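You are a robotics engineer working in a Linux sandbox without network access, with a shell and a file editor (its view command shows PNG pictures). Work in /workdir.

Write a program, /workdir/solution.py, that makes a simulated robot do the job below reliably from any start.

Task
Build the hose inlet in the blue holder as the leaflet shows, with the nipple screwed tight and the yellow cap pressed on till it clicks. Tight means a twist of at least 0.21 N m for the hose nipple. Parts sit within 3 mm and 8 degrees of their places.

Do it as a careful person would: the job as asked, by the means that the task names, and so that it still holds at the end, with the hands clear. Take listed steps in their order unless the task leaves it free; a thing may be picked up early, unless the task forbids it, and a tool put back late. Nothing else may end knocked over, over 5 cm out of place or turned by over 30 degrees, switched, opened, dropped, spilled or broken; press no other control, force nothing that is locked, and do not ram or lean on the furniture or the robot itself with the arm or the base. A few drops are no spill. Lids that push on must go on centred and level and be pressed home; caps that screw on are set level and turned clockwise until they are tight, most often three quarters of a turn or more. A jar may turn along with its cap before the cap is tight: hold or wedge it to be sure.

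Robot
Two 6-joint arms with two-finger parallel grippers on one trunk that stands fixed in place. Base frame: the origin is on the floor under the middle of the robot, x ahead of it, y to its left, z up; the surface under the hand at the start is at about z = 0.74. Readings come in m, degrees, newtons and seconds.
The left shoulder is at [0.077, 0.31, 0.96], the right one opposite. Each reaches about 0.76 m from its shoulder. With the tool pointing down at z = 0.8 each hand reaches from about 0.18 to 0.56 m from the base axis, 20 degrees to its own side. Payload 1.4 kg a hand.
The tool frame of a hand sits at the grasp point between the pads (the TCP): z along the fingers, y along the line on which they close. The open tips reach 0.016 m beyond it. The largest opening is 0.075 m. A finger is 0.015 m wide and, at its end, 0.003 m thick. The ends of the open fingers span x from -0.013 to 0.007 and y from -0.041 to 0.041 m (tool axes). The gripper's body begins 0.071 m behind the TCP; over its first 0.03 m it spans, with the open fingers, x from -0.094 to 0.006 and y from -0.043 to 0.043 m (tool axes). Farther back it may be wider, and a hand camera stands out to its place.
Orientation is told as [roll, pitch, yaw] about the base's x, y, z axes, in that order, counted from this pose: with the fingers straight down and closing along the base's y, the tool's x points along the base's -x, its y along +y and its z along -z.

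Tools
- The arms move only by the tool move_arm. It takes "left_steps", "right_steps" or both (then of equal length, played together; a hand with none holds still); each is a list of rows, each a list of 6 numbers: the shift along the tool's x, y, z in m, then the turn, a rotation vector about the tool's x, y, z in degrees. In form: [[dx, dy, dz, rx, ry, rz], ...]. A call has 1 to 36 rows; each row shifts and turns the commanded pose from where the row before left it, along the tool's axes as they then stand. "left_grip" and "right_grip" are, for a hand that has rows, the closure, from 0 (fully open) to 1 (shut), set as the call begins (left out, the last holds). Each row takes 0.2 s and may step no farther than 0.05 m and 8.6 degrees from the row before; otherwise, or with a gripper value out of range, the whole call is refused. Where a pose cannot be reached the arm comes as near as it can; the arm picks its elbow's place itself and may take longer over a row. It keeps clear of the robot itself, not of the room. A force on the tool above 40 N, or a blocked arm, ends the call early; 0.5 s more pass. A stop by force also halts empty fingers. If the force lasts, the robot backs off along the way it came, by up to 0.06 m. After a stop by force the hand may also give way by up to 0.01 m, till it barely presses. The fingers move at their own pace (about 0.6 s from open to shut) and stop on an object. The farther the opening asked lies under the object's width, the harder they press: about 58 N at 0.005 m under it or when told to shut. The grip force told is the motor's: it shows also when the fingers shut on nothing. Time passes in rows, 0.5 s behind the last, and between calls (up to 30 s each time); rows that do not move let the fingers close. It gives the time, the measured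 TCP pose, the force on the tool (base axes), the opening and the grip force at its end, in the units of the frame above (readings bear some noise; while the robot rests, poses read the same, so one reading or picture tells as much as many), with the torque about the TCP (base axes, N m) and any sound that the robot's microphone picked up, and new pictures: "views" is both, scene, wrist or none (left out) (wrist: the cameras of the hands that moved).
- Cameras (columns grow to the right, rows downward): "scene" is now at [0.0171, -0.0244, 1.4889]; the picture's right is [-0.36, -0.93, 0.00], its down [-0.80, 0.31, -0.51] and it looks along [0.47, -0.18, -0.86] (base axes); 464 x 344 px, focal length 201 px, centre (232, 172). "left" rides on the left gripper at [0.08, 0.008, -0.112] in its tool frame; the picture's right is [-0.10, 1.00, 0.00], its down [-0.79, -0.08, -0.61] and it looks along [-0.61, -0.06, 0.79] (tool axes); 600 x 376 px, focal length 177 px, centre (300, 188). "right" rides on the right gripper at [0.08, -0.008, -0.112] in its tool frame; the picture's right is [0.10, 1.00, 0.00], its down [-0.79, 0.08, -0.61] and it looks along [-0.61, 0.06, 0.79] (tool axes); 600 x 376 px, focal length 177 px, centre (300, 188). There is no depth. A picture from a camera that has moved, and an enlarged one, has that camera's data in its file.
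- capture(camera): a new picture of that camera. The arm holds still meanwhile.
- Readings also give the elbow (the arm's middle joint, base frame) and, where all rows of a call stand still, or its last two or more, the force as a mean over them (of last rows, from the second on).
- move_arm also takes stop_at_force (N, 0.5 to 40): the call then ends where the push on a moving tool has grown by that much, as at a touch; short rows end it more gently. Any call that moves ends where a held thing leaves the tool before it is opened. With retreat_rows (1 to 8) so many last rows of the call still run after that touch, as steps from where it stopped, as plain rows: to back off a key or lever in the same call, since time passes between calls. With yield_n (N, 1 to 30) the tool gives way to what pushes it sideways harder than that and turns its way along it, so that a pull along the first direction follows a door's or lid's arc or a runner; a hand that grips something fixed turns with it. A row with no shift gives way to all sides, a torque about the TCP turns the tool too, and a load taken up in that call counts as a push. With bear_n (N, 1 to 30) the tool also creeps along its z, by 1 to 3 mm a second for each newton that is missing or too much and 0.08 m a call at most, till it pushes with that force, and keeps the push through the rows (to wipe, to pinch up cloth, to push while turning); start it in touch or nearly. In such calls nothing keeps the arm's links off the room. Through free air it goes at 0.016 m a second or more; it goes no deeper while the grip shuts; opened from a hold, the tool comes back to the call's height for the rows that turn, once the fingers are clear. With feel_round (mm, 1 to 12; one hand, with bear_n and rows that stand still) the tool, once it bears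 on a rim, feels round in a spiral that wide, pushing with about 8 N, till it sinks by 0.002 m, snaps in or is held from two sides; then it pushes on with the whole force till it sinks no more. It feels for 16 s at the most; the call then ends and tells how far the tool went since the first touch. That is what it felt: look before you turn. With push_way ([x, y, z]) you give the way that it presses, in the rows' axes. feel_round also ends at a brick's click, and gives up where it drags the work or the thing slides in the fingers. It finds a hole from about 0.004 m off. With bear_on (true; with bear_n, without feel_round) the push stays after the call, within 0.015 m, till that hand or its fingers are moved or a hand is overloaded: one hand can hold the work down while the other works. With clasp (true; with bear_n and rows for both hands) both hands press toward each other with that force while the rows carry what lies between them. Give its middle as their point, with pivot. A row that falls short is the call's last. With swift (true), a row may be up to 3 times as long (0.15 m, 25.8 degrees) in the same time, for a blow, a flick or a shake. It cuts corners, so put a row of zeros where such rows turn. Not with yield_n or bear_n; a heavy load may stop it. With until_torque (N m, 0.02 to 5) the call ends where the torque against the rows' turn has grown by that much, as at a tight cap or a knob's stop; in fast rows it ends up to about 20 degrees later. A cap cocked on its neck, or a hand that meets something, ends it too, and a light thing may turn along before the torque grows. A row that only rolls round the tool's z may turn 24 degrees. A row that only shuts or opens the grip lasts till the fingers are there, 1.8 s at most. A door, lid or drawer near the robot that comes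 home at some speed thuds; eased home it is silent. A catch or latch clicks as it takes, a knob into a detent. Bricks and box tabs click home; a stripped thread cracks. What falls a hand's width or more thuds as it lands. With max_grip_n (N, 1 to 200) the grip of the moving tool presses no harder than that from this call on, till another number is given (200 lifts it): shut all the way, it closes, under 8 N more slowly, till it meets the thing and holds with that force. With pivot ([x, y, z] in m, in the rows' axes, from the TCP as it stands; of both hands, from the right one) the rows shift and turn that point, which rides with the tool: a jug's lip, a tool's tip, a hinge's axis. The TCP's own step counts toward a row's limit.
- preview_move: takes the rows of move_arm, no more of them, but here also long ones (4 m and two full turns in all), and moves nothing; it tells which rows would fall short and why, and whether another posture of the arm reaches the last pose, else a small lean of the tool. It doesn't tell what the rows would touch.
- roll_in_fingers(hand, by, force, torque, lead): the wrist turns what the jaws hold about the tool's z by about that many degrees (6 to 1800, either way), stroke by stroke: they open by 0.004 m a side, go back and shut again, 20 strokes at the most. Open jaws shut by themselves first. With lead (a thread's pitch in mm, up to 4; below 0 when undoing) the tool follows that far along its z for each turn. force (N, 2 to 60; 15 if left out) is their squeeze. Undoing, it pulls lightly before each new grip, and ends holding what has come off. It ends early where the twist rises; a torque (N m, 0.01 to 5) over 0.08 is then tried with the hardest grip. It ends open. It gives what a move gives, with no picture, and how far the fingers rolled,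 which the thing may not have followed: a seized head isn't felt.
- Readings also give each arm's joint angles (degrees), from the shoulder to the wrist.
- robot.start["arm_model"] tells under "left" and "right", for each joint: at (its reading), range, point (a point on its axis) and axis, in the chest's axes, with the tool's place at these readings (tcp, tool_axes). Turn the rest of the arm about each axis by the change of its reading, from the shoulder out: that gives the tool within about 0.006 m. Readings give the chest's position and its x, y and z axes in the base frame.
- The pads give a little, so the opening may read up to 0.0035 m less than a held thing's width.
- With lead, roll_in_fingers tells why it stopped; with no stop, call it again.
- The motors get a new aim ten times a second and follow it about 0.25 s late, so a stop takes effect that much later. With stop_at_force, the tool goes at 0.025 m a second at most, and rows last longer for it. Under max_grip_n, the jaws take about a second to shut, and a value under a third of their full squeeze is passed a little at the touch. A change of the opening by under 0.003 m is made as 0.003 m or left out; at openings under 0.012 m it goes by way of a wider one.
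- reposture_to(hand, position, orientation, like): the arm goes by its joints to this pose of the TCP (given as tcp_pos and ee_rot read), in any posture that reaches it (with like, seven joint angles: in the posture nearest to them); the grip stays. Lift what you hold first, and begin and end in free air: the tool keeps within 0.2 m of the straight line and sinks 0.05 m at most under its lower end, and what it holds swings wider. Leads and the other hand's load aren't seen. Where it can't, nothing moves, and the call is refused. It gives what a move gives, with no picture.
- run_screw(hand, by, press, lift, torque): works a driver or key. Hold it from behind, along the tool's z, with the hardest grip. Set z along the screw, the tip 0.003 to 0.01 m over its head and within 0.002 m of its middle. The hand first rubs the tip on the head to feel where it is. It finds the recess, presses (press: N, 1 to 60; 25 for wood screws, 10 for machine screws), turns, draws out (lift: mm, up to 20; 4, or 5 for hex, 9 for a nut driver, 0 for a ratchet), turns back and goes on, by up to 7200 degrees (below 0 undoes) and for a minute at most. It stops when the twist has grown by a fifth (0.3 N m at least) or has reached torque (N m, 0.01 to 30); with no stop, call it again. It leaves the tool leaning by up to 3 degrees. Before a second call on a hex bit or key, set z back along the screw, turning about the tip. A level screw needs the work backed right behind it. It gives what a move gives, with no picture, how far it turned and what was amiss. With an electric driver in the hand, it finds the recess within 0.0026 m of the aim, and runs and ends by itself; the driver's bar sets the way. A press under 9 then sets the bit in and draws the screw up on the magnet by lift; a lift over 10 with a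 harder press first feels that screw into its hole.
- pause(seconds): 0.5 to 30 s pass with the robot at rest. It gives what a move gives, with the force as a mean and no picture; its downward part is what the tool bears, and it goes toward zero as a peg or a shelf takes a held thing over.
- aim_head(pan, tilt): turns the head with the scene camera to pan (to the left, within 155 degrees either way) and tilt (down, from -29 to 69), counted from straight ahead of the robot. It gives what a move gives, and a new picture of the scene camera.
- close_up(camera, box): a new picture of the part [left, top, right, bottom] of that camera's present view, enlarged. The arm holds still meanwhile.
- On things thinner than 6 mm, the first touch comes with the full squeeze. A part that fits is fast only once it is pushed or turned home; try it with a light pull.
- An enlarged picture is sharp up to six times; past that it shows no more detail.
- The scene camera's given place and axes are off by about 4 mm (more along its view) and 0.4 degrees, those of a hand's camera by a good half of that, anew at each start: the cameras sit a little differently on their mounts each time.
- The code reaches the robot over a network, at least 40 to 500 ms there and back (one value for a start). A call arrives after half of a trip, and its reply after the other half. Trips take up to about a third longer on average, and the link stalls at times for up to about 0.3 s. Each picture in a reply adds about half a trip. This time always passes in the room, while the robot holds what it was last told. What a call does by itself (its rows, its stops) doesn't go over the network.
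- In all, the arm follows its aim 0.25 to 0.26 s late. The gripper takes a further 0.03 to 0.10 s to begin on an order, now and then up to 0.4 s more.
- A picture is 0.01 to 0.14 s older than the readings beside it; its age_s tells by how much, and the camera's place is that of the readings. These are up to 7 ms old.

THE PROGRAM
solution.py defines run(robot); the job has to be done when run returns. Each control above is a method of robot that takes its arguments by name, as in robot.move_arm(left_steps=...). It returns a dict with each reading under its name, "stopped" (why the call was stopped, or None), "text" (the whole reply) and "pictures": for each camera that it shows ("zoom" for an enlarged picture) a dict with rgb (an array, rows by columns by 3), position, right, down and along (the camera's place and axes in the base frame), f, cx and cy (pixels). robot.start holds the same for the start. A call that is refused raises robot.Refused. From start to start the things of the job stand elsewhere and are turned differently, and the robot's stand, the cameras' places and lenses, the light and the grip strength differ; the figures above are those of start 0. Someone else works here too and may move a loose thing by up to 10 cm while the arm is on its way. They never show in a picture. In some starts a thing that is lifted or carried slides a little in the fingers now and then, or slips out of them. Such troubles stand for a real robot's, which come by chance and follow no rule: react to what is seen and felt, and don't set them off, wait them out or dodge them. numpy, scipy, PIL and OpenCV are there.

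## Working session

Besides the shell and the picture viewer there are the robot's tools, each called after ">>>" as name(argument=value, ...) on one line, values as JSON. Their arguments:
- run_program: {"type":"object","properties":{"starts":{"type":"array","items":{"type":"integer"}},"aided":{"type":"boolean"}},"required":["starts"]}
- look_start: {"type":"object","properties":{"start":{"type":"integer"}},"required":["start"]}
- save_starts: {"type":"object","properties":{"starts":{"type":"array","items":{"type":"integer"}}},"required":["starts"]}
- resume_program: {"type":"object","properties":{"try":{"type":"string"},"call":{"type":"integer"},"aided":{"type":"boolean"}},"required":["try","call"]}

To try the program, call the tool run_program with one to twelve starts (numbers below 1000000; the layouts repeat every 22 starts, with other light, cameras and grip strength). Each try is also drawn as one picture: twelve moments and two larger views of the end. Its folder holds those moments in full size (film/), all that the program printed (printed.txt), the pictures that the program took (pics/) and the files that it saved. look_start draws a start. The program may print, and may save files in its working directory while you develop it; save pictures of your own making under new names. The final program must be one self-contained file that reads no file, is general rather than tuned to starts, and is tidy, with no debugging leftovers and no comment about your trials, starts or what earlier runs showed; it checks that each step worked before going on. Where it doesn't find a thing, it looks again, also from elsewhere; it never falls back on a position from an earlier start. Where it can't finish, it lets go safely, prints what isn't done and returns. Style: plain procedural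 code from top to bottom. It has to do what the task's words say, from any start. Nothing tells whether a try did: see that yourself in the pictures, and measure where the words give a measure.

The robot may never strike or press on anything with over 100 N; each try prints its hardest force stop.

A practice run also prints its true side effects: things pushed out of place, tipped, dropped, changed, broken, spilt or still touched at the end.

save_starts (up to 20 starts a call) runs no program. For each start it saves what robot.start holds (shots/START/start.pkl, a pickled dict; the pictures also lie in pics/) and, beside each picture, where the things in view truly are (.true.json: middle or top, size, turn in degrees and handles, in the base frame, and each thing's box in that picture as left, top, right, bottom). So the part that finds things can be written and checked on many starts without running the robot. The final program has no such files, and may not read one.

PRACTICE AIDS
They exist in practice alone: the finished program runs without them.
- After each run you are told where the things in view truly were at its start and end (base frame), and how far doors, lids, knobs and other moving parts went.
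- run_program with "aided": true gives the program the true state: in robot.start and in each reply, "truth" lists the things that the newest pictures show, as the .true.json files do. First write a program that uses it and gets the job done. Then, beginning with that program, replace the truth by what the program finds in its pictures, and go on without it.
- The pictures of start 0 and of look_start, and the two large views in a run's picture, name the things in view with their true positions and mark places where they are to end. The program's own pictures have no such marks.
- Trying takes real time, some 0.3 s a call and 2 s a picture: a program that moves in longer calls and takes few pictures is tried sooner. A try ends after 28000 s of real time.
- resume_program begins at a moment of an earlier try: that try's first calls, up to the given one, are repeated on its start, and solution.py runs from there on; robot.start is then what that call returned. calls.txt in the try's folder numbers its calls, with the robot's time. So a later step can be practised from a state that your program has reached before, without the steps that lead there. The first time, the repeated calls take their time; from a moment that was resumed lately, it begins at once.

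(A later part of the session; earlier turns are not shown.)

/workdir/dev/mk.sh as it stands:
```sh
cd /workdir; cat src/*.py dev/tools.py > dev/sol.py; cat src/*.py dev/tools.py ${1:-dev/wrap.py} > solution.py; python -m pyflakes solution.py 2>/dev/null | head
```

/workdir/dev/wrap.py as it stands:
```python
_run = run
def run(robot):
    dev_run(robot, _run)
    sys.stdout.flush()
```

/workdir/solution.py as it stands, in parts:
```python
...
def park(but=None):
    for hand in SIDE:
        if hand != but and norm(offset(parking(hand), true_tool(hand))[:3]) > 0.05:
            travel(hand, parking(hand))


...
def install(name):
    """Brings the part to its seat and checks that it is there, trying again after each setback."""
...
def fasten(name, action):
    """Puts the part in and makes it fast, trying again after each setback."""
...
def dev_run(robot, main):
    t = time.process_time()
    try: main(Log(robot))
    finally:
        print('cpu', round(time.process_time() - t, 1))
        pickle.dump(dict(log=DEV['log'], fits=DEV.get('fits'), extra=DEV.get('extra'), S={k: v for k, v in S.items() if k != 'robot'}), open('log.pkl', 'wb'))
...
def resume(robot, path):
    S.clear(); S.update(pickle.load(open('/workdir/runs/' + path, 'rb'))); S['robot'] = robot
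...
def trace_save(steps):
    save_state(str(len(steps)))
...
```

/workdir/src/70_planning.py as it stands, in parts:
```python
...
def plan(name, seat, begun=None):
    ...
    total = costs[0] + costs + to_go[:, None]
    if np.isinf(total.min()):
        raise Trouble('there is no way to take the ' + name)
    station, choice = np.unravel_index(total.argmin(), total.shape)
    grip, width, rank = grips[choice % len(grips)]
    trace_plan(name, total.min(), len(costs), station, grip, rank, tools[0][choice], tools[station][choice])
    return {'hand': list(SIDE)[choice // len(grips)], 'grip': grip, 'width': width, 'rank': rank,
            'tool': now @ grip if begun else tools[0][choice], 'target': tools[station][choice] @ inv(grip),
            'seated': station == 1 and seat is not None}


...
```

```bash
cd /workdir; sed -i "s/'seated': station == 1 and seat is not None}/'seated': bool(station == 1 and seat is not None)}/" src/70_planning.py
cat > dev/res.sh <<'EOF'
# usage: sh dev/res.sh RUN K   -> solution.py goes on from state K (steps left) of that run
cat > dev/_res.py <<EOT
def rest(robot):
    resume(robot, '$1/state_$2.pkl')
    steps = [('elbow', lambda: install('elbow')), ('strainer', lambda: install('strainer')), ('gasket', lambda: install('gasket')),
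             ('nipple', lambda: fasten('nipple', screw)), ('cap', lambda: fasten('cap', press))][5-$2:]
    try:
        while steps:
            steps[0][1]()
            print('Done:', steps.pop(0)[0]); trace_save(steps)
    except Trouble as t: print('Given up:', t)
    park()
def run(robot):
    dev_run(robot, rest)
EOT
sh dev/mk.sh dev/_res.py
EOF
sh dev/res.sh 030_start2 2; cat runs/030_start2/printed.txt | cut -c1-220 | head -150
```

```text
  [1] c4 leaflet scene q=1.00 
  [2] c5 holder scene q=0.98 [-3.   0.2  2.6 -0.3  0.  -0.2]
  [3] c6 board scene q=0.73 
  [4] c8 elbow scene q=0.88 
  [5] c8 strainer scene q=0.98 
  [6] c8 cap scene q=0.99 
  [7] c9 gasket scene q=0.85 
  [8] c11 nipple scene q=0.84 
  [9] c13 fingers left q=0.97 [-0.5  2.  -2.5 -0.1  0.   0.1]
  [10] c14 holder left q=0.96 [  1.2 -16.4  11.5  -3.3  -2.6  -1.4]
  [11] c16 holder left q=0.95 [ 1.1 -1.5  0.6 -0.1  0.  -0.1]
  [12] c18 holder left q=0.91 [ 1.6  0.5  1.  -0.1 -0.1  0.3]
  [13] c20 holder left q=0.90 [-0.7  1.6 -0.6  0.1  0.2 -0. ]
  [14] c22 holder left q=0.91 [-0.9  0.7 -0.4  0.1  0.3 -0.1]
  [15] c25 fingers right q=1.00 [ 0.   1.7  1.2  0.1  0.  -0.1]
  [16] c26 holder right q=0.99 [-1.2 -3.8 -2.8 -0.3  2.  -0.8]
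  [17] c28 holder right q=0.94 [ 0.1  0.7  0.   0.3  0.1 -0.1]
  [18] c30 holder right q=0.89 [-0.   1.4  0.5  0.1 -0.1 -0. ]
  [19] c32 holder right q=0.96 [-1.3  0.9  1.1 -0.1  0.1  0.3]
  [20] c34 holder right q=0.98 [ 0.5 -1.1 -0.4 -0.1  0.2 -0.1]
  plan elbow cost 0.9 st 1/2 rank 0 slant 5 from [ 0.507 -0.132  0.784] tilt 5 to [0.449 0.002 0.806] tilt 5
  [21] c38 elbow right q=0.97 [ 3.   3.   0.9 -0.1  0.4  0.6]
  [22] c41 elbow right q=0.99 [ 0.5 -1.1  0.9 -0.2 -0.  -0.2]
  c44 at grip: off [-0.3  0.  -0.6 -0.1 -0.1  0.6] lead [-0.  -1.5 -2.5 -0.1  0.4 -0.4] F [0.0, -0.2, -1.0] M [0.01, 0.01, 0.02] gap 0.038 grip 0.0
  c45 gripped: off [-0.7  0.1 -3.1 -0.3  0.2  0.4] lead [ 0.4 -1.6  0.   0.1  0.1 -0.2] F [0.8, 0.9, 0.7] M [0.01, -0.02, 0.02] gap 0.0252 grip 26.6
  [23] c49 held elbow right q=1.00 [-0.5  0.2 -0.1 -0.2  0.1  0.5]
  [24] c51 held elbow right q=0.86 [ 0.5 -0.9  0.2  0.5 -0.1  0.1]
  [25] c52 holder right q=1.00 [-1.3  1.   0.5  0.2  0.3  0.3]
  [26] c53 held elbow right q=0.80 [-0.3  0.5  0.1 -0.4 -0.2 -0.3]
  c53 line_up 0.0180: off [-1.1 -3.1 -3.8 -0.7  0.6 -0.1] lead [ 1.7  2.5  4.9  0.3 -0.7 -0. ] F [4.1, 3.6, -2.4] M [0.02, 0.0, 0.02] gap 0.0252 grip 26.8
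  [27] c54 holder right q=1.00 [-0.   0.  -0.1  0.1  0.2  0. ]
  [28] c55 held elbow right q=0.84 [-0.   0.3  0.  -0.2  0.2  0. ]
  c55 line_up 0.0040: off [-0.9 -3.  10.2 -0.5  0.5 -0.1] lead [ 1.7  2.4  4.9  0.3 -0.7 -0. ] F [4.1, 3.6, -2.4] M [0.02, 0.0, 0.02] gap 0.0252 grip 26.8
  [29] c60 holder right q=0.98 [ 1.2 -1.6  0.3  0.1  0.1 -0.2]
  [30] c61 held elbow right q=0.66 [ 1.1 -0.   0.2 -0.1  0.3 -0.1]
  c61 line_up 0.0040: off [-2.2  2.1 -1.6 -0.3  0.1  0.2] lead [ 2.6  0.9  4.7  0.5 -0.7  0. ] F [-3.7, -2.3, -1.1] M [0.02, -0.04, -0.01] gap 0.0252 grip 26.4
  [31] c70 holder right q=1.00 [-0.4 -0.2 -0.4  0.1  0.1 -0. ]
  [32] c71 held elbow right q=0.68 [-1.3  0.2 -0.  -0.2 -1.   0.2]
  c71 line_up 0.0040: off [ 0.9 -1.2  1.1 -1.2 -1.1  0.1] lead [ 2.2  1.1  2.9  0.4 -0.6 -0.2] F [-3.2, -2.4, -1.2] M [0.04, 0.02, 0.04] gap 0.025 grip 26.2
  [33] c85 holder right q=1.00 [-0.3  0.4  0.   0.2  0.2 -0. ]
  [34] c86 held elbow right q=0.78 [ 0.2 -0.1 -0.1  0.1  0.7 -0. ]
  c86 line_up 0.0040: off [ 0.1 -1.3 -0.   0.3  0.9 -0.2] lead [ 1.9  1.6  4.3  0.8 -0.6 -0.1] F [0.7, -0.4, -1.5] M [-0.03, 0.0, -0.05] gap 0.025 grip 26.5
  [35] c89 holder right q=1.00 [-0.3  0.4  0.1  0.1  0.1  0. ]
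  [36] c90 held elbow right q=0.73 [ 0.   0.  -0.   0.   0.1  0. ]
  c90 line_up 0.0040: off [ 0.2 -0.6  0.5  0.6  0.9 -0.2] lead [ 2.1  1.9  4.7  0.9 -0.5 -0.1] F [0.0, -0.3, -1.7] M [0.01, -0.01, 0.02] gap 0.025 grip 27.0
  c92 depth 0.002: off [-0.1 -0.3 -2.   0.6  0.4 -0.1] lead [ 2.6  2.2  6.9  0.5 -0.9 -0.1] F [-1.7, -1.0, -2.1] M [0.03, -0.04, 0.04] gap 0.025 grip 26.5
  c95 depth 0.006: off [ 0.1  1.5 -3.7  0.3 -0.2 -0.1] lead [ 2.2  0.5  3.3  0.4 -0.5 -0.1] F [-0.6, -0.3, -0.4] M [0.01, 0.05, 0.0] gap 0.025 grip 26.9
  c96 depth 0.010: off [ -0.6  -0.1 -10.4   0.3  -0.2  -0.2] lead [ 2.8  0.9  5.1  0.2 -0.3  0.1] F [0.5, 1.3, -0.7] M [0.0, 0.03, -0.02] gap 0.025 grip 26.1
  c99 depth 0.014: off [ -0.2   0.5 -12.3  -0.    0.1   0.3] lead [ 3.3 -0.2  2.9  0.1 -0.6 -0.3] F [-2.8, -0.6, -0.9] M [0.04, -0.01, 0.02] gap 0.025 grip 26.7
  [37] c106 holder right q=0.95 [ 0.3 -0.5 -0.3 -0.3 -0.2 -0.2]
  [38] c107 inlet right q=0.91 [ 0.3 -0.1 -0.   0.  -0.   0.2]
c107 NOTE elbow seated leans False
Done: elbow into the holder
STATE 4 call 107
  plan strainer cost 1.6 st 1/2 rank 0 slant 25 from [ 0.566 -0.097  0.766] tilt 25 to [ 0.448 -0.001  0.821] tilt 25
  [39] c110 strainer right q=0.90 [ 3.7  2.9  0.9  0.2 -0.5  0.1]
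  [40] c113 strainer right q=0.86 [-1.2  1.1  0.3  0.  -0.3  0.6]
  c131 at grip: off [ 0.1 -0.5  0.5  0.  -0.  -0.1] lead [ 3.   0.2  3.6  0.2 -0.8 -0. ] F [-5.2, -1.7, -0.4] M [0.04, -0.03, 0.01] gap 0.031 grip 0.2
  c132 gripped: off [ 0.4  0.3  1.   0.2 -0.5 -0. ] lead [ 2.6 -0.6  3.1  0.  -0.3 -0.1] F [1.7, 0.7, -0.3] M [0.02, 0.0, -0.03] gap 0.0166 grip 11.7
  [41] c136 held strainer right q=0.85 [-2.5  0.7 -0.3 -0.6 -0.7 -1.5]
  [42] c138 held strainer right q=0.84 [ 0.7 -0.7  0.2  0.1  0.2  0.1]
  [43] c139 holder right q=0.98 [ 0.7  0.4  0.1 -0.  -0.  -0.1]
  [44] c140 held strainer right q=0.83 [ 0.1 -0.1  0.1 -0.2  0.2 -0.5]
  [45] c141 inlet right q=0.85 [ 0.3 -0.1  0.  -0.  -0.   0.1]
  c141 line_up 0.0180: off [-3.7 -0.1  9.   0.2  0.4  0.5] lead [ 3.2 -1.1 -3.8 -0.6 -0.  -0.4] F [0.7, 0.4, 1.0] M [0.01, 0.02, 0.05] gap 0.0166 grip 11.4
  [46] c143 holder right q=0.98 [ 0.4 -0.3  0.3 -0.1  0.  -0.1]
  [47] c144 held strainer right q=0.82 [-0.1  0.   0.1 -0.3  0.  -0.6]
  [48] c145 inlet right q=0.86 [ 0.4  0.2  0.  -0.  -0.  -0.2]
  c145 line_up 0.0180: off [-1.8 -0.3 -1.1 -0.3  0.6  0.1] lead [ 3.9 -0.6 -1.6 -0.2 -0.5 -0.4] F [-1.2, 0.8, -0.5] M [0.01, 0.0, 0.01] gap 0.0166 grip 11.4
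  [49] c146 holder right q=0.97 [-0.2 -0.2 -0.2 -0.   0.1 -0. ]
  [50] c147 held strainer right q=0.83 [-0.  -0.   0.1  0.3 -0.   0.6]
  [51] c148 inlet right q=0.86 [ 0.5 -0.1  0.  -0.   0.  -0. ]
  c148 line_up 0.0030: off [-1.   0.2 13.7 -0.3  0.5  0.1] lead [ 3.6 -0.8 -1.4 -0.2 -0.4 -0.4] F [-1.2, 0.8, -0.5] M [0.01, 0.0, 0.01] gap 0.0166 grip 11.4
  [52] c155 holder right q=0.98 [ 0.   0.3  0.2  0.1  0.  -0. ]
  [53] c156 held strainer right q=0.76 [0.  0.  0.  0.  0.1 0. ]
  [54] c157 inlet right q=0.83 [ 0.5 -0.1  0.   0.  -0.   0. ]
  c157 line_up 0.0030: off [ 0.1 -0.3 -0.5  0.  -0.1 -0.1] lead [ 1.6 -0.4 -1.4 -0.1  0.1 -0.2] F [1.0, 0.2, -0.2] M [0.01, -0.02, 0.02] gap 0.0166 grip 11.1
  [55] c158 holder right q=0.97 [-0.1 -0.1  0.  -0.   0.  -0. ]
  [56] c159 held strainer right q=0.76 [-0.  -0.   0.  -0.   0.  -0.1]
  [57] c160 inlet right q=0.83 [ 0.4 -0.   0.   0.   0.  -0.2]
  c160 line_up -0.0071: off [ 0.1 -0.3  9.5 -0.  -0.1 -0.1] lead [ 1.6 -0.4 -1.3 -0.1  0.1 -0.2] F [1.0, 0.2, -0.2] M [0.01, -0.02, 0.02] gap 0.0166 grip 11.1
  [58] c168 holder right q=0.97 [-0.3  0.1 -0.3 -0.1  0.1 -0. ]
  [59] c169 held strainer right q=0.78 [-0.   0.   0.  -0.1  0.1 -0.1]
  [60] c170 inlet right q=0.85 [ 0.3 -0.1 -0.   0.   0.   0.1]
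  c170 line_up -0.0071: off [ 0.  -0.1 -0.4  0.   0.3 -0.1] lead [ 1.7 -1.1 -1.3 -0.1 -0.1 -0.1] F [-1.4, -0.4, 0.2] M [-0.01, -0.02, 0.03] gap 0.0166 grip 11.4
  [61] c178 holder right q=0.98 [-0.2  1.9  1.5  0.1 -0.   0.1]
  [62] c179 inlet right q=0.82 [ 0.6 -0.2 -0.   0.   0.  -0.9]
  [63] c180 socket strainer ring 1.00 outside 0.090
c180 NOTE strainer askew leans False
c180 NOTE inlet_grip right tilt 10.0 sweep 0
  [64] c183 holder right q=0.94 [-0.4 -0.9 -0.6  0.   0.4 -0. ]
  [65] c184 inlet right q=0.65 [ 0.7  0.2  0.  -0.  -0.1 -2.2]
  [66] c197 holder right q=0.96 [-1.7 -0.1  0.7 -0.3  0.3  0.2]
  [67] c198 inlet right q=0.87 [ 0.8 -0.   0.   0.   0.   1.2]
  [68] c199 socket strainer ring 1.00 outside 0.031
c199 NOTE strainer seated leans False
Done: strainer into the elbow
STATE 3 call 199
  plan gasket cost 0.8 st 1/2 rank 0 slant 5 from [0.353 0.088 0.775] tilt 5 to [0.45  0.    0.821] tilt 5
  [69] c203 gasket left q=1.00 [ 1.7  2.6 -0.4  0.1  0.3  1. ]
  [70] c206 gasket left q=1.00 [ 0.2  0.4 -0.1  0.1  0.3  0.5]
  c216 at grip: off [-0.5  0.2 -0.5 -0.1  0.3 -0.1] lead [ 0.3 -1.1  1.4 -0.5 -0.1  0. ] F [0.5, -0.1, -0.8] M [0.02, -0.01, -0.02] gap 0.0312 grip 0.0
  c217 gripped: off [-0.1  0.8  0.4 -0.4  0.4  0. ] lead [-0.1 -1.8  0.5 -0.2 -0.1 -0. ] F [-1.8, 0.9, 0.5] M [-0.02, 0.01, -0.03] gap 0.0172 grip 5.3
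  [71] c221 held gasket left q=0.99 [ 0.3  0.1 -0.   0.   0.1 -0.6]
  [72] c223 held gasket left q=1.00 [-0.4 -0.8 -0.1  0.1 -0.3 -0.3]
  [73] c224 holder left q=0.98 [ 1.1 -1.9  0.4 -0.3  0.1 -0.2]
  [74] c225 held gasket left q=0.89 [ 0.6  0.8  0.1 -0.2  0.3  0.1]
  [75] c226 inlet left q=0.80 [ 0.7 -0.3 -0.   0.   0.   0.1]
  c226 line_up 0.0180: off [ 2.6  1.2 20.  -0.2 -0.1  0.2] lead [-3.4 -0.3 -2.6  0.4  0.2 -0. ] F [-3.1, 2.1, -0.8] M [-0.03, -0.03, -0.03] gap 0.0172 grip 5.4
  [76] c228 holder left q=0.97 [ 0.  -0.6 -0.1  0.   0.  -0. ]
  [77] c229 held gasket left q=1.00 [-0.2  0.1 -0.1  0.   0.4 -0. ]
  [78] c230 inlet left q=0.76 [ 0.6  0.  -0.  -0.   0.   0.1]
  c230 line_up 0.0180: off [-0.9 -0.9  5.2 -0.2  0.   0.1] lead [-2.2  1.4 -6.   0.2  0.4 -0.1] F [-0.4, -0.8, -0.4] M [-0.05, -0.01, -0.02] gap 0.0172 grip 5.6
  [79] c231 holder left q=0.98 [-0.1  0.   0.   0.   0.   0. ]
  [80] c232 held gasket left q=1.00 [ 0.   0.  -0.   0.   0.1 -0.2]
  [81] c233 inlet left q=0.76 [ 0.6 -0.1 -0.  -0.   0.   0.1]
  c233 line_up 0.0102: off [-0.9 -0.8 12.9 -0.2 -0.   0.1] lead [-2.1  1.4 -5.9  0.2  0.3 -0.1] F [-0.4, -0.8, -0.4] M [-0.05, -0.01, -0.02] gap 0.0172 grip 5.6
  [82] c238 holder left q=0.98 [ 0.2  0.   0.   0.  -0.   0. ]
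  [83] c239 held gasket left q=1.00 [ 0.   0.   0.   0.2 -0.7  0.4]
  [84] c240 inlet left q=0.75 [ 0.4  0.  -0.  -0.   0.  -0. ]
  c240 line_up 0.0102: off [-0.1 -0.3 -0.8  0.8 -0.8  0.1] lead [-0.2  1.1 -1.5 -0.1  0.1 -0.3] F [0.4, -0.1, -0.1] M [0.02, 0.04, 0.01] gap 0.0172 grip 5.2
  [85] c241 holder left q=0.98 [ 0. -0.  0. -0.  0. -0.]
  [86] c242 held gasket left q=1.00 [-0.  -0.  -0.   0.1 -0.1  0.2]
  [87] c243 inlet left q=0.78 [ 0.4  0.  -0.  -0.   0.  -0. ]
  c243 line_up 0.0046: off [-0.1 -0.3  4.8  0.8 -0.9  0.1] lead [-0.2  1.1 -1.5 -0.1  0.1 -0.3] F [0.4, -0.1, -0.1] M [0.02, 0.04, 0.01] gap 0.0172 grip 5.2
  [88] c256 holder left q=0.98 [ 1.1  0.9 -0.  -0.1  0.1  0.2]
  [89] c257 held gasket left q=1.00 [-0.   0.  -0.   0.  -0.2 -0.2]
  [90] c258 inlet left q=0.77 [ 0.3  0.  -0.   0.  -0.   0.2]
  c258 line_up 0.0046: off [ 0.2 -0.9  0.6 -0.1  0.3 -0.2] lead [-1.7  0.  -0.1  0.1  0.1 -0.2] F [-1.6, 0.9, 0.0] M [0.03, -0.05, -0.02] gap 0.0172 grip 5.1
  [91] c265 holder left q=0.97 [ 0.1  0.   0.3 -0.2  0.1  0. ]
  [92] c266 held gasket left q=0.99 [ 0.1 -0.  -0.  -0.  -0.  -0.1]
  [93] c267 inlet left q=0.75 [ 0.4 -0.   0.   0.  -0.   0.2]
  c267 line_up 0.0046: off [ 0.5  0.3 -0.8  0.3  0.1 -0.2] lead [-1.6  0.5 -0.4 -0.  -0.  -0.1] F [0.3, -0.7, 0.2] M [0.02, -0.01, 0.01] gap 0.0172 grip 5.4
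  [94] c270 holder left q=0.97 [-0.1 -0.2  0.2 -0.1  0.1 -0. ]
  [95] c271 held gasket left q=0.99 [ 0.  0. -0.  0.  0. -0.]
  [96] c272 inlet left q=0.82 [ 0.5 -0.  -0.   0.  -0.  -0. ]
  c272 line_up 0.0046: off [ 0.4  0.2 -0.7  0.3  0.1 -0.2] lead [-1.7  0.6  0.4 -0.   0.  -0.1] F [1.3, -0.2, 0.6] M [0.01, -0.02, -0.04] gap 0.0172 grip 6.0
  [97] c274 holder left q=0.97 [-0.1 -0.1  0.1 -0.1  0.1 -0. ]
  [98] c275 held gasket left q=1.00 [ 0.   0.  -0.  -0.   0.  -0.1]
  [99] c276 inlet left q=0.79 [ 0.5 -0.1 -0.   0.  -0.   0. ]
  c276 line_up 0.0046: off [ 0.4  0.2 -0.7  0.3  0.1 -0.2] lead [-1.8  0.5  0.4 -0.1  0.1 -0.1] F [0.5, -1.2, 0.0] M [0.01, 0.02, -0.01] gap 0.0172 grip 5.2
  [100] c280 holder left q=0.97 [ 0.1 -0.   0.  -0.1  0.   0. ]
  [101] c281 held gasket left q=0.99 [ 0.  -0.  -0.  -0.   0.1 -0.4]
  [102] c282 inlet left q=0.74 [ 0.5  0.1  0.   0.  -0.   0. ]
  c282 line_up 0.0046: off [ 0.9 -0.   0.2  0.1 -0.  -0.2] lead [-0.8 -0.   1.8 -0.3 -0.2  0. ] F [-1.9, 1.4, -0.2] M [0.03, 0.01, 0.0] gap 0.0172 grip 5.6
  [103] c290 holder left q=0.99 [-1.8  1.  -0.3  0.4  0.4 -0.1]
  [104] c291 inlet left q=0.75 [ 0.1  0.  -0.   0.  -0.   0.5]
  [105] c292 socket gasket ring 1.00 outside 0.000
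c292 NOTE gasket seated leans False
Done: gasket onto the strainer
```

>>> resume_program(try="030_start2", call=292)

```text
start 2: the program ran to its end; ended at 4323 s after 2281 calls; force stops 0; side effects: none; picture: runs/031_start2/film.png
truly, at the start (base frame, m): inlet elbow middle [0.512, -0.115, 0.761], turned 78.0 degrees; mesh strainer middle [0.571, -0.092, 0.747], turned 23.0 degrees; fibre gasket middle [0.354, 0.09, 0.761], turned -91.0 degrees; hose nipple middle [0.574, 0.178, 0.753], turned 48.0 degrees; dust cap middle [0.6, -0.017, 0.75], turned -152.0 degrees; inlet parts board middle [0.354, 0.09, 0.751], turned -91.0 degrees
truly, at the end (base frame, m): inlet elbow middle [0.444, 0.002, 0.793], turned -133.0 degrees; mesh strainer middle [0.447, 0.008, 0.781], turned 5.0 degrees; fibre gasket middle [0.447, 0.016, 0.784], turned -9.0 degrees; hose nipple middle [0.446, 0.043, 0.792], turned 7.0 degrees
1 sought nipple left q=0.00 
  [935] c2153 sought nipple left q=0.00 
  [936] c2156 sought nipple right q=0.00 
  [937] c2158 sought nipple right q=0.00 
  [938] c2160 sought nipple right q=0.00 
Trying again: the nipple was not found
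  [939] c2168 holder right q=0.87 [-0.2 -0.3 -0.7 -0.1  0.1  0.1]
  [940] c2169 inlet right q=0.03 [ 0.2  0.1  0.  -0.   0.  -0.1]
c2169 NOTE nipple absent leans False
  [941] c2171 holder right q=0.90 [-0.1  1.3  0.6 -0.  -0.1  0. ]
  [942] c2172 inlet right q=0.32 [ 0.2 -0.7  0.8  7.3  1.6 -0.2]
c2172 NOTE nipple absent leans False
  [943] c2175 board scene q=0.87 
  [944] c2176 cap scene q=0.98 
  [945] c2197 sought nipple left q=0.75 
  [946] c2198 sought nipple left q=0.56 
  [947] c2200 sought nipple left q=0.62 
  [948] c2201 sought nipple left q=0.53 
  [949] c2203 sought nipple left q=0.54 
  [950] c2204 sought nipple left q=0.43 
  [951] c2206 sought nipple left q=0.00 
  [952] c2208 sought nipple left q=0.50 
  [953] c2210 sought nipple left q=0.74 
  [954] c2211 sought nipple left q=0.58 
  [955] c2213 sought nipple left q=0.61 
  [956] c2214 sought nipple left q=0.49 
  [957] c2216 sought nipple left q=0.68 
  [958] c2217 sought nipple left q=0.62 
  [959] c2219 sought nipple left q=0.77 
  [960] c2220 sought nipple left q=0.63 
  [961] c2222 sought nipple left q=0.79 
  [962] c2223 sought nipple left q=0.59 
  [963] c2225 sought nipple left q=0.52 
  [964] c2226 sought nipple left q=0.47 
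  [965] c2228 sought nipple left q=0.67 
  [966] c2229 sought nipple left q=0.70 
  [967] c2231 sought nipple left q=0.81 
  [968] c2232 sought nipple left q=0.56 
  [969] c2234 sought nipple left q=0.66 
  [970] c2235 sought nipple left q=0.63 
  [971] c2237 sought nipple left q=0.00 
  [972] c2241 sought nipple right q=0.00 
  [973] c2243 sought nipple right q=0.00 
  [974] c2245 sought nipple right q=0.56 
  [975] c2246 sought nipple right q=0.47 
  [976] c2250 sought nipple left q=0.00 
  [977] c2252 sought nipple left q=0.00 
  [978] c2254 sought nipple left q=0.00 
  [979] c2257 sought nipple right q=0.00 
  [980] c2259 sought nipple right q=0.00 
  [981] c2261 sought nipple right q=0.00 
  [982] c2264 sought nipple left q=0.00 
  [983] c2266 sought nipple left q=0.00 
  [984] c2268 sought nipple left q=0.00 
  [985] c2271 sought nipple right q=0.00 
  [986] c2273 sought nipple right q=0.00 
  [987] c2275 sought nipple right q=0.00 
Trying again: the nipple was not found
Given up: the nipple could not be put in
cpu 756.4
```

```bash
cd /workdir; cat runs/031_start2/printed.txt | cut -c1-200 | head -190
```

```text
  plan nipple cost 10.1 st 38/77 rank 1 slant 105 from [0.58  0.168 0.761] tilt 15 to [ 0.325 -0.089  0.762] tilt 15
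  [1] c3 nipple left q=0.83 [  4.    4.    0.7  33.1 -31.    2. ]
  [2] c7 nipple left q=0.96 [-0.4 -0.1  0.8 10.5 -9.2  0.2]
  c15 at grip: off [ 0.3  0.2  0.6  0.1 -0.1  0. ] lead [-0.8 -1.2 -0.4 -0.3 -0.2 -0. ] F [-1.4, 1.2, 0.2] M [0.03, -0.01, -0.03] gap 0.0252 grip 0.0
  c16 gripped: off [ 0.4 -0.8  0.4 -0.2 -0.1  0.2] lead [-0.9 -0.2 -0.2 -0.1 -0.2 -0.2] F [-1.5, 0.1, 0.5] M [0.01, 0.0, -0.01] gap 0.0116 grip 33.8
  [3] c20 held nipple left q=0.98 [ 0.3  0.3  0.4 -1.  -0.1  0.4]
  [4] c22 held nipple left q=0.91 [ 0.3 -0.   0.1  0.3  0.  -0.1]
  c27 down: off [ 0.4  0.3  0.1 -0.  -0.1  0.1] lead [-1.3  0.1 -4.5 -0.1  0.1 -0.3] F [-0.8, 0.3, 1.6] M [0.05, 0.02, 0.01] gap 0.0116 grip 34.1
  [5] c33 nipple left q=0.94 [ 0.6 -0.   0.5 -0.6 -0.4  0.3]
  plan nipple cost 5.8 st 1/77 rank 0 slant 50 from [ 0.326 -0.09   0.763] tilt 39 to [ 0.446 -0.008  0.835] tilt 50
  [6] c38 nipple right q=0.85 [-1.8 -0.3 -1.4  0.5 -0.   0.1]
  [7] c41 nipple right q=0.80 [ 0.6 -0.3 -0.1 -0.9  1.4 -0.2]
  c44 at grip: off [ 0.2  0.6 -0.   0.  -0.2  0. ] lead [ 3.  -1.6 -1.9 -0.1 -0.1 -0.1] F [-0.2, -0.6, 1.3] M [0.0, 0.01, -0.02] gap 0.026 grip 0.0
  c45 gripped: off [ 0.   0.4 -0.4  0.1 -0.3  0. ] lead [ 3.2 -1.4 -1.5 -0.2  0.  -0.1] F [-0.1, 0.3, 0.5] M [0.01, 0.0, -0.03] gap 0.0118 grip 33.8
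  [8] c49 held nipple right q=1.00 [-0.7 -0.4  0.3  1.1 -0.6  0.8]
  [9] c51 held nipple right q=0.98 [ 1.   0.5 -0.1 -1.6  0.3 -0.9]
  [10] c52 holder right q=0.93 [ 0.4  0.9  0.1  0.3  0.  -0. ]
  [11] c53 held nipple right q=0.98 [ 0.3 -0.1  0.4  0.5 -0.4  0.3]
  [12] c54 inlet right q=0.85 [ 0.6 -0.  -0.   0.  -0.   0.1]
  c54 line_up 0.0180: off [-6.6 -3.   7.2 -0.3  1.   0. ] lead [ 5.8  2.5  1.4  0.3 -0.9  0. ] F [0.2, 0.2, 0.5] M [0.02, 0.06, -0.02] gap 0.0118 grip 33.9
  [13] c56 holder right q=0.91 [ 0.1  0.1 -0.1  0.1 -0.1  0.1]
  [14] c57 held nipple right q=0.95 [-0.3  0.1  0.1 -0.4 -0.2 -0.3]
  [15] c58 inlet right q=0.87 [ 0.3 -0.  -0.   0.  -0.   0.2]
  c58 line_up 0.0180: off [-1.8 -0.6  0.4 -0.2  0.4 -0.2] lead [ 6.6  2.6  2.3  0.7 -1.1  0.2] F [-1.1, -0.5, -0.4] M [-0.01, 0.01, 0.0] gap 0.0118 grip 34.0
  [16] c59 holder right q=0.92 [ 0.   0.  -0.   0.1 -0.1  0. ]
  [17] c60 held nipple right q=0.95 [-0.   0.   0.1 -0.1 -0.  -0.1]
  [18] c61 inlet right q=0.87 [ 0.4 -0.  -0.   0.  -0.   0.2]
  c61 line_up 0.0040: off [-1.7 -0.5 14.4 -0.2  0.3 -0.2] lead [ 6.6  2.6  2.3  0.7 -1.1  0.2] F [-1.1, -0.5, -0.4] M [-0.01, 0.01, 0.0] gap 0.0118 grip 34.0
  [19] c66 holder right q=0.87 [ 1.  -0.8  0.2  0.1 -0.1 -0.1]
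  [20] c67 held nipple right q=1.00 [ 0.1  0.1 -0.   0.   0.1 -0. ]
  [21] c68 inlet right q=0.88 [0.4 0.1 0.  0.  0.  0.2]
  c68 line_up 0.0040: off [-1.1  0.2 -0.   0.2 -0.1  0.1] lead [ 5.5  1.2  1.8  0.2 -0.7  0.1] F [0.8, -0.1, 0.0] M [0.0, 0.02, -0.03] gap 0.0118 grip 34.1
  [22] c81 holder right q=0.89 [-0.2  0.3 -0.3  0.2 -0.  -0. ]
  [23] c82 held nipple right q=0.99 [-0.1 -0.1 -0.1  0.5  0.   0.2]
  [24] c83 inlet right q=0.86 [ 0.3  0.   0.   0.  -0.   0.2]
  c83 line_up 0.0040: off [ 0.2 -1.1 -0.2 -0.7 -0.5  0.3] lead [ 5.5  1.8  3.2  0.8 -0.7 -0.1] F [-1.0, -0.9, 0.4] M [0.02, -0.05, 0.01] gap 0.0118 grip 33.6
  [25] c85 holder right q=0.90 [ 0.1  0.1 -0.   0.1 -0.  -0. ]
  [26] c86 held nipple right q=1.00 [ 0.1  0.   0.1 -0.1 -0.1 -0. ]
  [27] c87 inlet right q=0.87 [ 0.3  0.  -0.   0.  -0.   0.2]
  c87 line_up 0.0040: off [-0.1 -0.9 -0.5 -0.5 -0.3  0.3] lead [ 5.6  2.1  3.4  0.8 -0.9 -0.1] F [-1.7, 0.4, -0.8] M [-0.02, 0.03, 0.01] gap 0.0118 grip 34.1
  [28] c91 holder right q=0.90 [-0.1  0.3  0.5  0.1 -0.1  0. ]
  [29] c92 held nipple right q=0.97 [ 0.3 -0.3  0.1  0.3 -0.   0.1]
  [30] c93 inlet right q=0.87 [ 0.5 -0.  -0.   0.   0.   0.2]
  c93 line_up 0.0040: off [ 0.4 -0.8 -0.4 -0.4 -0.5  0.2] lead [ 4.1  1.8  2.8  0.6 -0.5 -0. ] F [1.2, 1.4, -1.6] M [0.03, -0.02, 0.02] gap 0.0118 grip 33.8
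  [31] c95 holder right q=0.88 [-0.1 -0.2 -0.1  0.1 -0.  -0. ]
  [32] c96 held nipple right q=0.96 [-0.3  0.3 -0.  -0.7 -0.1 -0.2]
  [33] c97 inlet right q=0.87 [ 0.5 -0.  -0.   0.  -0.   0.2]
  c97 line_up 0.0040: off [ 0.4 -0.6 -0.3 -0.2 -0.3  0.2] lead [ 4.   2.2  3.   0.8 -0.4 -0. ] F [0.7, 0.3, -0.9] M [0.01, 0.02, -0.01] gap 0.0118 grip 34.1
  c101 depth 0.002: off [ 0.   0.5 -2.   0.1  0.   0.1] lead [ 3.9 -0.4  0.1  0.5 -0.5 -0.2] F [2.1, 1.2, 1.0] M [-0.07, 0.02, 0.01] gap 0.0118 grip 34.1
  c104 depth 0.006: off [ 0.4  1.1 -2.7  0.3 -0.3  0.1] lead [ 2.9 -2.3 -5.7 -0.1  0.1 -0.3] F [-1.7, -1.6, 4.2] M [-0.11, 0.05, -0.02] gap 0.0118 grip 33.2
  [34] c108 holder right q=0.88 [ 0.3 -1.2  0.  -0.   0.  -0.1]
  [35] c109 held nipple right q=0.97 [ 2.4 -0.1 -0.6  0.1  0.2 -0.1]
  [36] c110 inlet right q=0.85 [-1.1  0.4  0.1  0.  -0.   0.2]
  c110 line_up 0.0040: off [-4.2 -5.7 -1.9 -0.6  0.8  0.1] lead [ 5.4  0.2  7.2  0.5 -1.1 -0.5] F [2.0, 1.7, -4.1] M [0.18, -0.09, -0.02] gap 0.0118 grip 33.5
  [37] c115 holder right q=0.90 [-0.2  1.5  0.7  0.2 -0.1  0.1]
  [38] c116 held nipple right q=0.89 [-1.9  0.2  0.5  0.8 -1.3  0.8]
  [39] c117 inlet right q=0.86 [-0.6 -0.5 -0.1  0.  -0.  -0.1]
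  c117 line_up 0.0040: off [ 1.1 -0.7  0.2  1.  -0.4 -0.2] lead [ 4.5  2.3  2.5  0.6 -0.8  0. ] F [0.9, 0.0, 0.4] M [-0.03, 0.05, 0.0] gap 0.0118 grip 34.1
  [40] c138 holder right q=0.90 [ 0.2 -0.3 -0.5  0.  -0.1 -0. ]
  [41] c139 held nipple right q=1.00 [-0.8  0.4  0.2 -0.9 -0.3 -0.5]
  [42] c140 inlet right q=0.84 [-1.2 -0.3  0.   0.  -0.   0.2]
  c140 line_up 0.0040: off [-1.1 -0.7  0.8  0.6 -0.2  0.2] lead [ 5.   2.   1.4  0.5 -0.7 -0. ] F [-0.9, -0.1, -1.4] M [0.02, 0.0, 0.0] gap 0.0118 grip 33.8
  [43] c146 holder right q=0.89 [-0.2  0.6  0.3  0.1 -0.1  0. ]
  [44] c147 held nipple right q=0.99 [ 0.2 -0.5  0.   1.1  0.4  0.3]
  [45] c148 inlet right q=0.85 [-1.  -0.2  0.   0.  -0.   0.1]
  c148 line_up 0.0040: off [-0.1 -0.3  0.3 -0.  -0.5  0.1] lead [ 4.8  0.7  1.5  0.2 -0.8 -0. ] F [0.4, 0.1, 1.0] M [-0.02, 0.02, -0.01] gap 0.0118 grip 33.8
  c151 depth 0.002: off [-0.7  0.3 -1.3 -0.  -0.5  0.2] lead [ 5.7  1.2  1.1  0.5 -0.5 -0.3] F [-0.6, -0.3, -0.1] M [0.02, 0.0, 0.0] gap 0.0118 grip 33.6
  c154 depth 0.006: off [ 1.   0.5 -2.6  0.4 -0.2 -0.3] lead [ 3.2  0.5 -5.   0.  -0.1 -0. ] F [-1.8, -1.2, 4.5] M [-0.12, 0.06, 0.0] gap 0.0118 grip 33.6
  [46] c157 holder right q=0.90 [ 0.2 -0.1 -0.  -0.  -0.1 -0.1]
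  [47] c158 held nipple right q=0.99 [-0.2 -0.  -0.  -0.1  0.1 -0.1]
  [48] c159 inlet right q=0.87 [-0.2 -0.2  1.  -0.5 -0.6  0.4]
  c159 line_up 0.0040: off [ 0.  -0.1 -6.  -0.1  0.1 -0. ] lead [ 3.  -0.1  7.1 -0.  -0.  -0.2] F [-1.0, 0.4, -2.9] M [0.2, -0.11, -0.01] gap 0.0118 grip 33.5
  [49] c163 holder right q=0.86 [ 0.2 -0.1  0.2  0.  -0.  -0. ]
  [50] c164 held nipple right q=0.86 [ 0.1 -0.   0.1 -0.  -0.  -0.1]
  [51] c165 inlet right q=0.33 [-0.  -0.2  0.  -0.   0.   0.5]
  c165 line_up 0.0040: off [-0.2 -0.5  0.1 -0.2 -0.   0.1] lead [ 2.8  0.1  7.1  0.   0.1 -0.3] F [0.0, 0.8, -2.5] M [0.1, -0.12, 0.03] gap 0.0118 grip 33.8
  c168 depth 0.002: off [ 0.1 -0.2 -1.7 -0.   0.  -0.1] lead [ 3.3 -0.2  2.   0.2  0.1 -0.2] F [-0.4, 0.0, -1.7] M [0.02, -0.05, -0.03] gap 0.0118 grip 33.5
  c171 depth 0.006: off [ 0.1  0.1 -3.3 -0.1  0.1 -0.1] lead [ 3.1 -0.3 -2.   0.3  0.  -0.1] F [-0.9, -0.5, 0.5] M [0.01, -0.01, 0.0] gap 0.0118 grip 33.1
  [52] c179 holder right q=0.95 [-0.2  1.6  0.1  0.2 -0.   0. ]
  [53] c180 inlet right q=0.87 [ 0.3 -0.6 -0.   0.  -0.   0.5]
  [54] c181 fitted nipple right q=0.90 [-0.2 -0.  39.4 -0.5  0.1 29.8]
c181 NOTE nipple seated leans False
c181 NOTE inlet_grip right tilt 10.0 sweep 150
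  [55] c184 holder right q=0.95 [ 0.2  1.1  0.7 -0.   0.   0.3]
  [56] c185 inlet right q=0.71 [ 0.1 -0.7  0.   0.  -0.   0.6]
  [57] c188 holder right q=0.96 [ 0.1 -0.  -0.  -0.1  0.1  0. ]
  [58] c189 fitted nipple right q=0.90 [ 0.1  0.1 39.1  0.2 -0.6 29.1]
c189 NOTE depth 0.0029 behind None
    tw M 0.06 off [ 0.2 -0.3  0.1] lag 0.5 gap 0.0118
    tw M 0.05 off [-0.6  0.2 -0.3] lag 0.5 gap 0.0118
    tw M 0.06 off [-0.9  0.1 -0.3] lag 0.5 gap 0.0118
    tw M 0.01 off [-0.6  0.2 -0.8] lag 0.4 gap 0.0118
    tw M 0.04 off [-0.9  0.1 -1. ] lag 0.6 gap 0.0118
  [59] c202 holder right q=0.97 [-0.5  1.   0.3  0.1  0.1  0.2]
  [60] c203 fitted nipple right q=0.99 [ 0.   0.5 38.2 -0.1 -0.5 60.3]
c203 NOTE depth 0.0038 behind 1.2116
    tw M 0.05 off [-0.6  1.2  1.7] lag 0.6 gap 0.0118
    tw M 0.06 off [-0.7  1.3  0.9] lag 0.5 gap 0.0118
    tw M 0.04 off [-0.   0.6  1.2] lag 0.6 gap 0.0118
    tw M 0.05 off [0.2 0.4 0.4] lag 0.5 gap 0.0118
    tw M 0.03 off [-0.3 -0.2  0. ] lag 0.9 gap 0.0118
  [61] c217 holder right q=0.96 [-0.   0.9  0.3  0.1  0.   0.2]
  [62] c218 fitted nipple right q=0.89 [ 0.1  0.5 37.3 -0.2 -0.6 90.9]
c218 NOTE depth 0.0047 behind 0.5449
    tw M 0.05 off [-0.7  1.8 -0.4] lag 0.8 gap 0.012
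    tw M 0.03 off [ 0.2  1.1 -0.7] lag 0.5 gap 0.012
    tw M 0.02 off [-0.3  1.4 -0.5] lag 0.6 gap 0.012
    tw M 0.00 off [ 0.4 -0.3 -1.1] lag 0.4 gap 0.012
    tw M 0.06 off [-0.7 -0.1 -1.1] lag 0.1 gap 0.012
  [63] c234 holder right q=0.96 [-0.6  1.  -0.1  0.   0.1  0.2]
  [64] c235 fitted nipple right q=0.98 [  0.    0.5  37.1  -0.3  -0.4 120.8]
c235 NOTE depth 0.0049 behind -0.0924
    tw M 0.03 off [-1.   3.   1.8] lag 0.6 gap 0.0116
    tw M 0.05 off [0.4 3.  2. ] lag 0.7 gap 0.0116
    tw M 0.04 off [1.3 1.6 1.8] lag 0.5 gap 0.0116
    tw M 0.01 off [ 1.  -0.2  1.1] lag 0.6 gap 0.0116
    tw M 0.03 off [ 0.3 -0.5  1.4] lag 0.2 gap 0.0116
  [65] c251 holder right q=0.96 [-0.2  0.6 -0.1  0.   0.1  0.1]
  [66] c252 fitted nipple right q=0.87 [  0.    0.8  36.3  -0.5  -0.5 150.8]
c252 NOTE depth 0.0057 behind 0.0166
    tw M 0.06 off [-1.   3.3 -0.8] lag 0.7 gap 0.0116
    tw M 0.04 off [-0.8  3.1 -0.7] lag 0.6 gap 0.0116
    tw M 0.03 off [ 0.2  1.9 -0.6] lag 0.8 gap 0.0116
    tw M 0.02 off [ 0.6  0.9 -0.5] lag 0.3 gap 0.0116
    tw M 0.05 off [-0.4  0.7 -1.5] lag 0.4 gap 0.0116
  [67] c264 holder right q=0.96 [-0.2  1.   0.3  0.   0.   0.2]
  [68] c265 fitted nipple right q=0.96 [   0.1    0.7   35.6    0.6    0.3 -177.9]
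c265 NOTE depth 0.0064 behind 1.2791
    tw M 0.03 off [-1.3  3.8  2.3] lag 0.4 gap 0.0116
    tw M 0.04 off [-0.2  3.   2.2] lag 0.7 gap 0.0116
    tw M 0.04 off [0.1 2.5 2.1] lag 0.4 gap 0.0116
    tw M 0.04 off [0.2 1.7 1.4] lag 0.3 gap 0.0116
    tw M 0.03 off [-0.3  0.5  1.4] lag 0.6 gap 0.0116
  [69] c278 holder right q=0.95 [-0.2  0.4  0.4  0.1  0.1  0.1]
  [70] c279 fitted nipple right q=0.88 [  -0.1    0.4   34.7    0.4    0.2 -145.9]
c279 NOTE depth 0.0073 behind 2.0627
    tw M 0.04 off [-1.3  4.3  2.8] lag 0.1 gap 0.0116
    tw M 0.06 off [-0.6  3.8  2.3] lag 0.4 gap 0.0116
    tw M 0.05 off [0.2 2.6 2.4] lag 0.4 gap 0.0116
    tw M -0.03 off [0.1 1.3 1.6] lag 0.4 gap 0.0116
    tw M 0.05 off [-0.3  0.3  1.4] lag 0.4 gap 0.0116
  [71] c292 holder right q=0.95 [-0.4  0.6 -0.1  0.1  0.1  0.1]
  [72] c293 fitted nipple right q=0.97 [  -0.1    0.8   34.     0.5   -0.  -115.8]
c293 NOTE depth 0.008 behind 0.1268
    tw M -0.01 off [-1.7  4.3  3. ] lag 0.3 gap 0.0116
    tw M 0.04 off [-0.6  4.   3.5] lag 0.3 gap 0.0116
    tw M 0.02 off [-0.5  3.2  3. ] lag 0.4 gap 0.0116
    tw M 0.08 off [0.2 1.8 2.8] lag 0.3 gap 0.0116
    tw M 0.06 off [-0.6  1.3  2.2] lag 0.6 gap 0.0116
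  [73] c305 holder right q=0.94 [-0.3  0.8 -0.1  0.1  0.1  0.2]
  [74] c306 fitted nipple right q=0.14 [ -0.    0.2  34.   -0.2  -0.2 -97.3]
Trying again: the nipple does not stand straight in the socket
  [75] c314 holder right q=0.84 [-1.   0.4  0.1  0.   0.5  0.1]
  [76] c315 inlet right q=0.06 [ 0.2 -0.9 -0.   0.   0.   0.3]
c315 NOTE nipple absent leans False
  [77] c318 holder right q=0.99 [ 2.  -1.4 -0.5 -0.1 -0.  -0.3]
  [78] c319 inlet right q=0.42 [-0.1  0.9  0.   0.  -0.  -1.2]
c319 NOTE nipple absent leans False
  [79] c322 board scene q=0.85 
  [80] c323 nipple scene q=0.86 
  [81] c323 cap scene q=0.99 
  [82] c326 sought nipple left q=0.61 
  [83] c327 sought nipple left q=0.57 
  [84] c329 sought nipple left q=0.53 
  [85] c330 sought nipple left q=0.45 
  [86] c332 sought nipple left q=0.50 
  [87] c334 sought nipple left q=0.00 
  [88] c336 sought nipple left q=0.44 
  [89] c338 sought nipple left q=0.50 
  [90] c340 sought nipple left q=0.48 
  [91] c342 sought nipple left q=0.68 
  [92] c343 sought nipple left q=0.47 
  [93] c345 sought nipple left q=0.68 
  [94] c346 sought nipple left q=0.33 
  [95] c348 sought nipple left q=0.84 
  [96] c349 sought nipple left q=0.59 
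  [97] c351 sought nipple left q=0.85 
  [98] c352 sought nipple left q=0.59 
  [99] c354 sought nipple left q=0.71 
  [100] c355 sought nipple left q=0.47 
  [101] c357 sought nipple left q=0.80 
  [102] c358 sought nipple left q=0.59 
  [103] c360 sought nipple left q=0.59 
  [104] c361 sought nipple left q=0.44 
  [105] c363 sought nipple left q=0.00 
  [106] c367 sought nipple right q=0.00 
  [107] c369 sought nipple right q=0.00 
  [108] c371 sought nipple right q=0.55 
  [109] c372 sought nipple right q=0.45 
  [110] c376 sought nipple left q=0.00 
```

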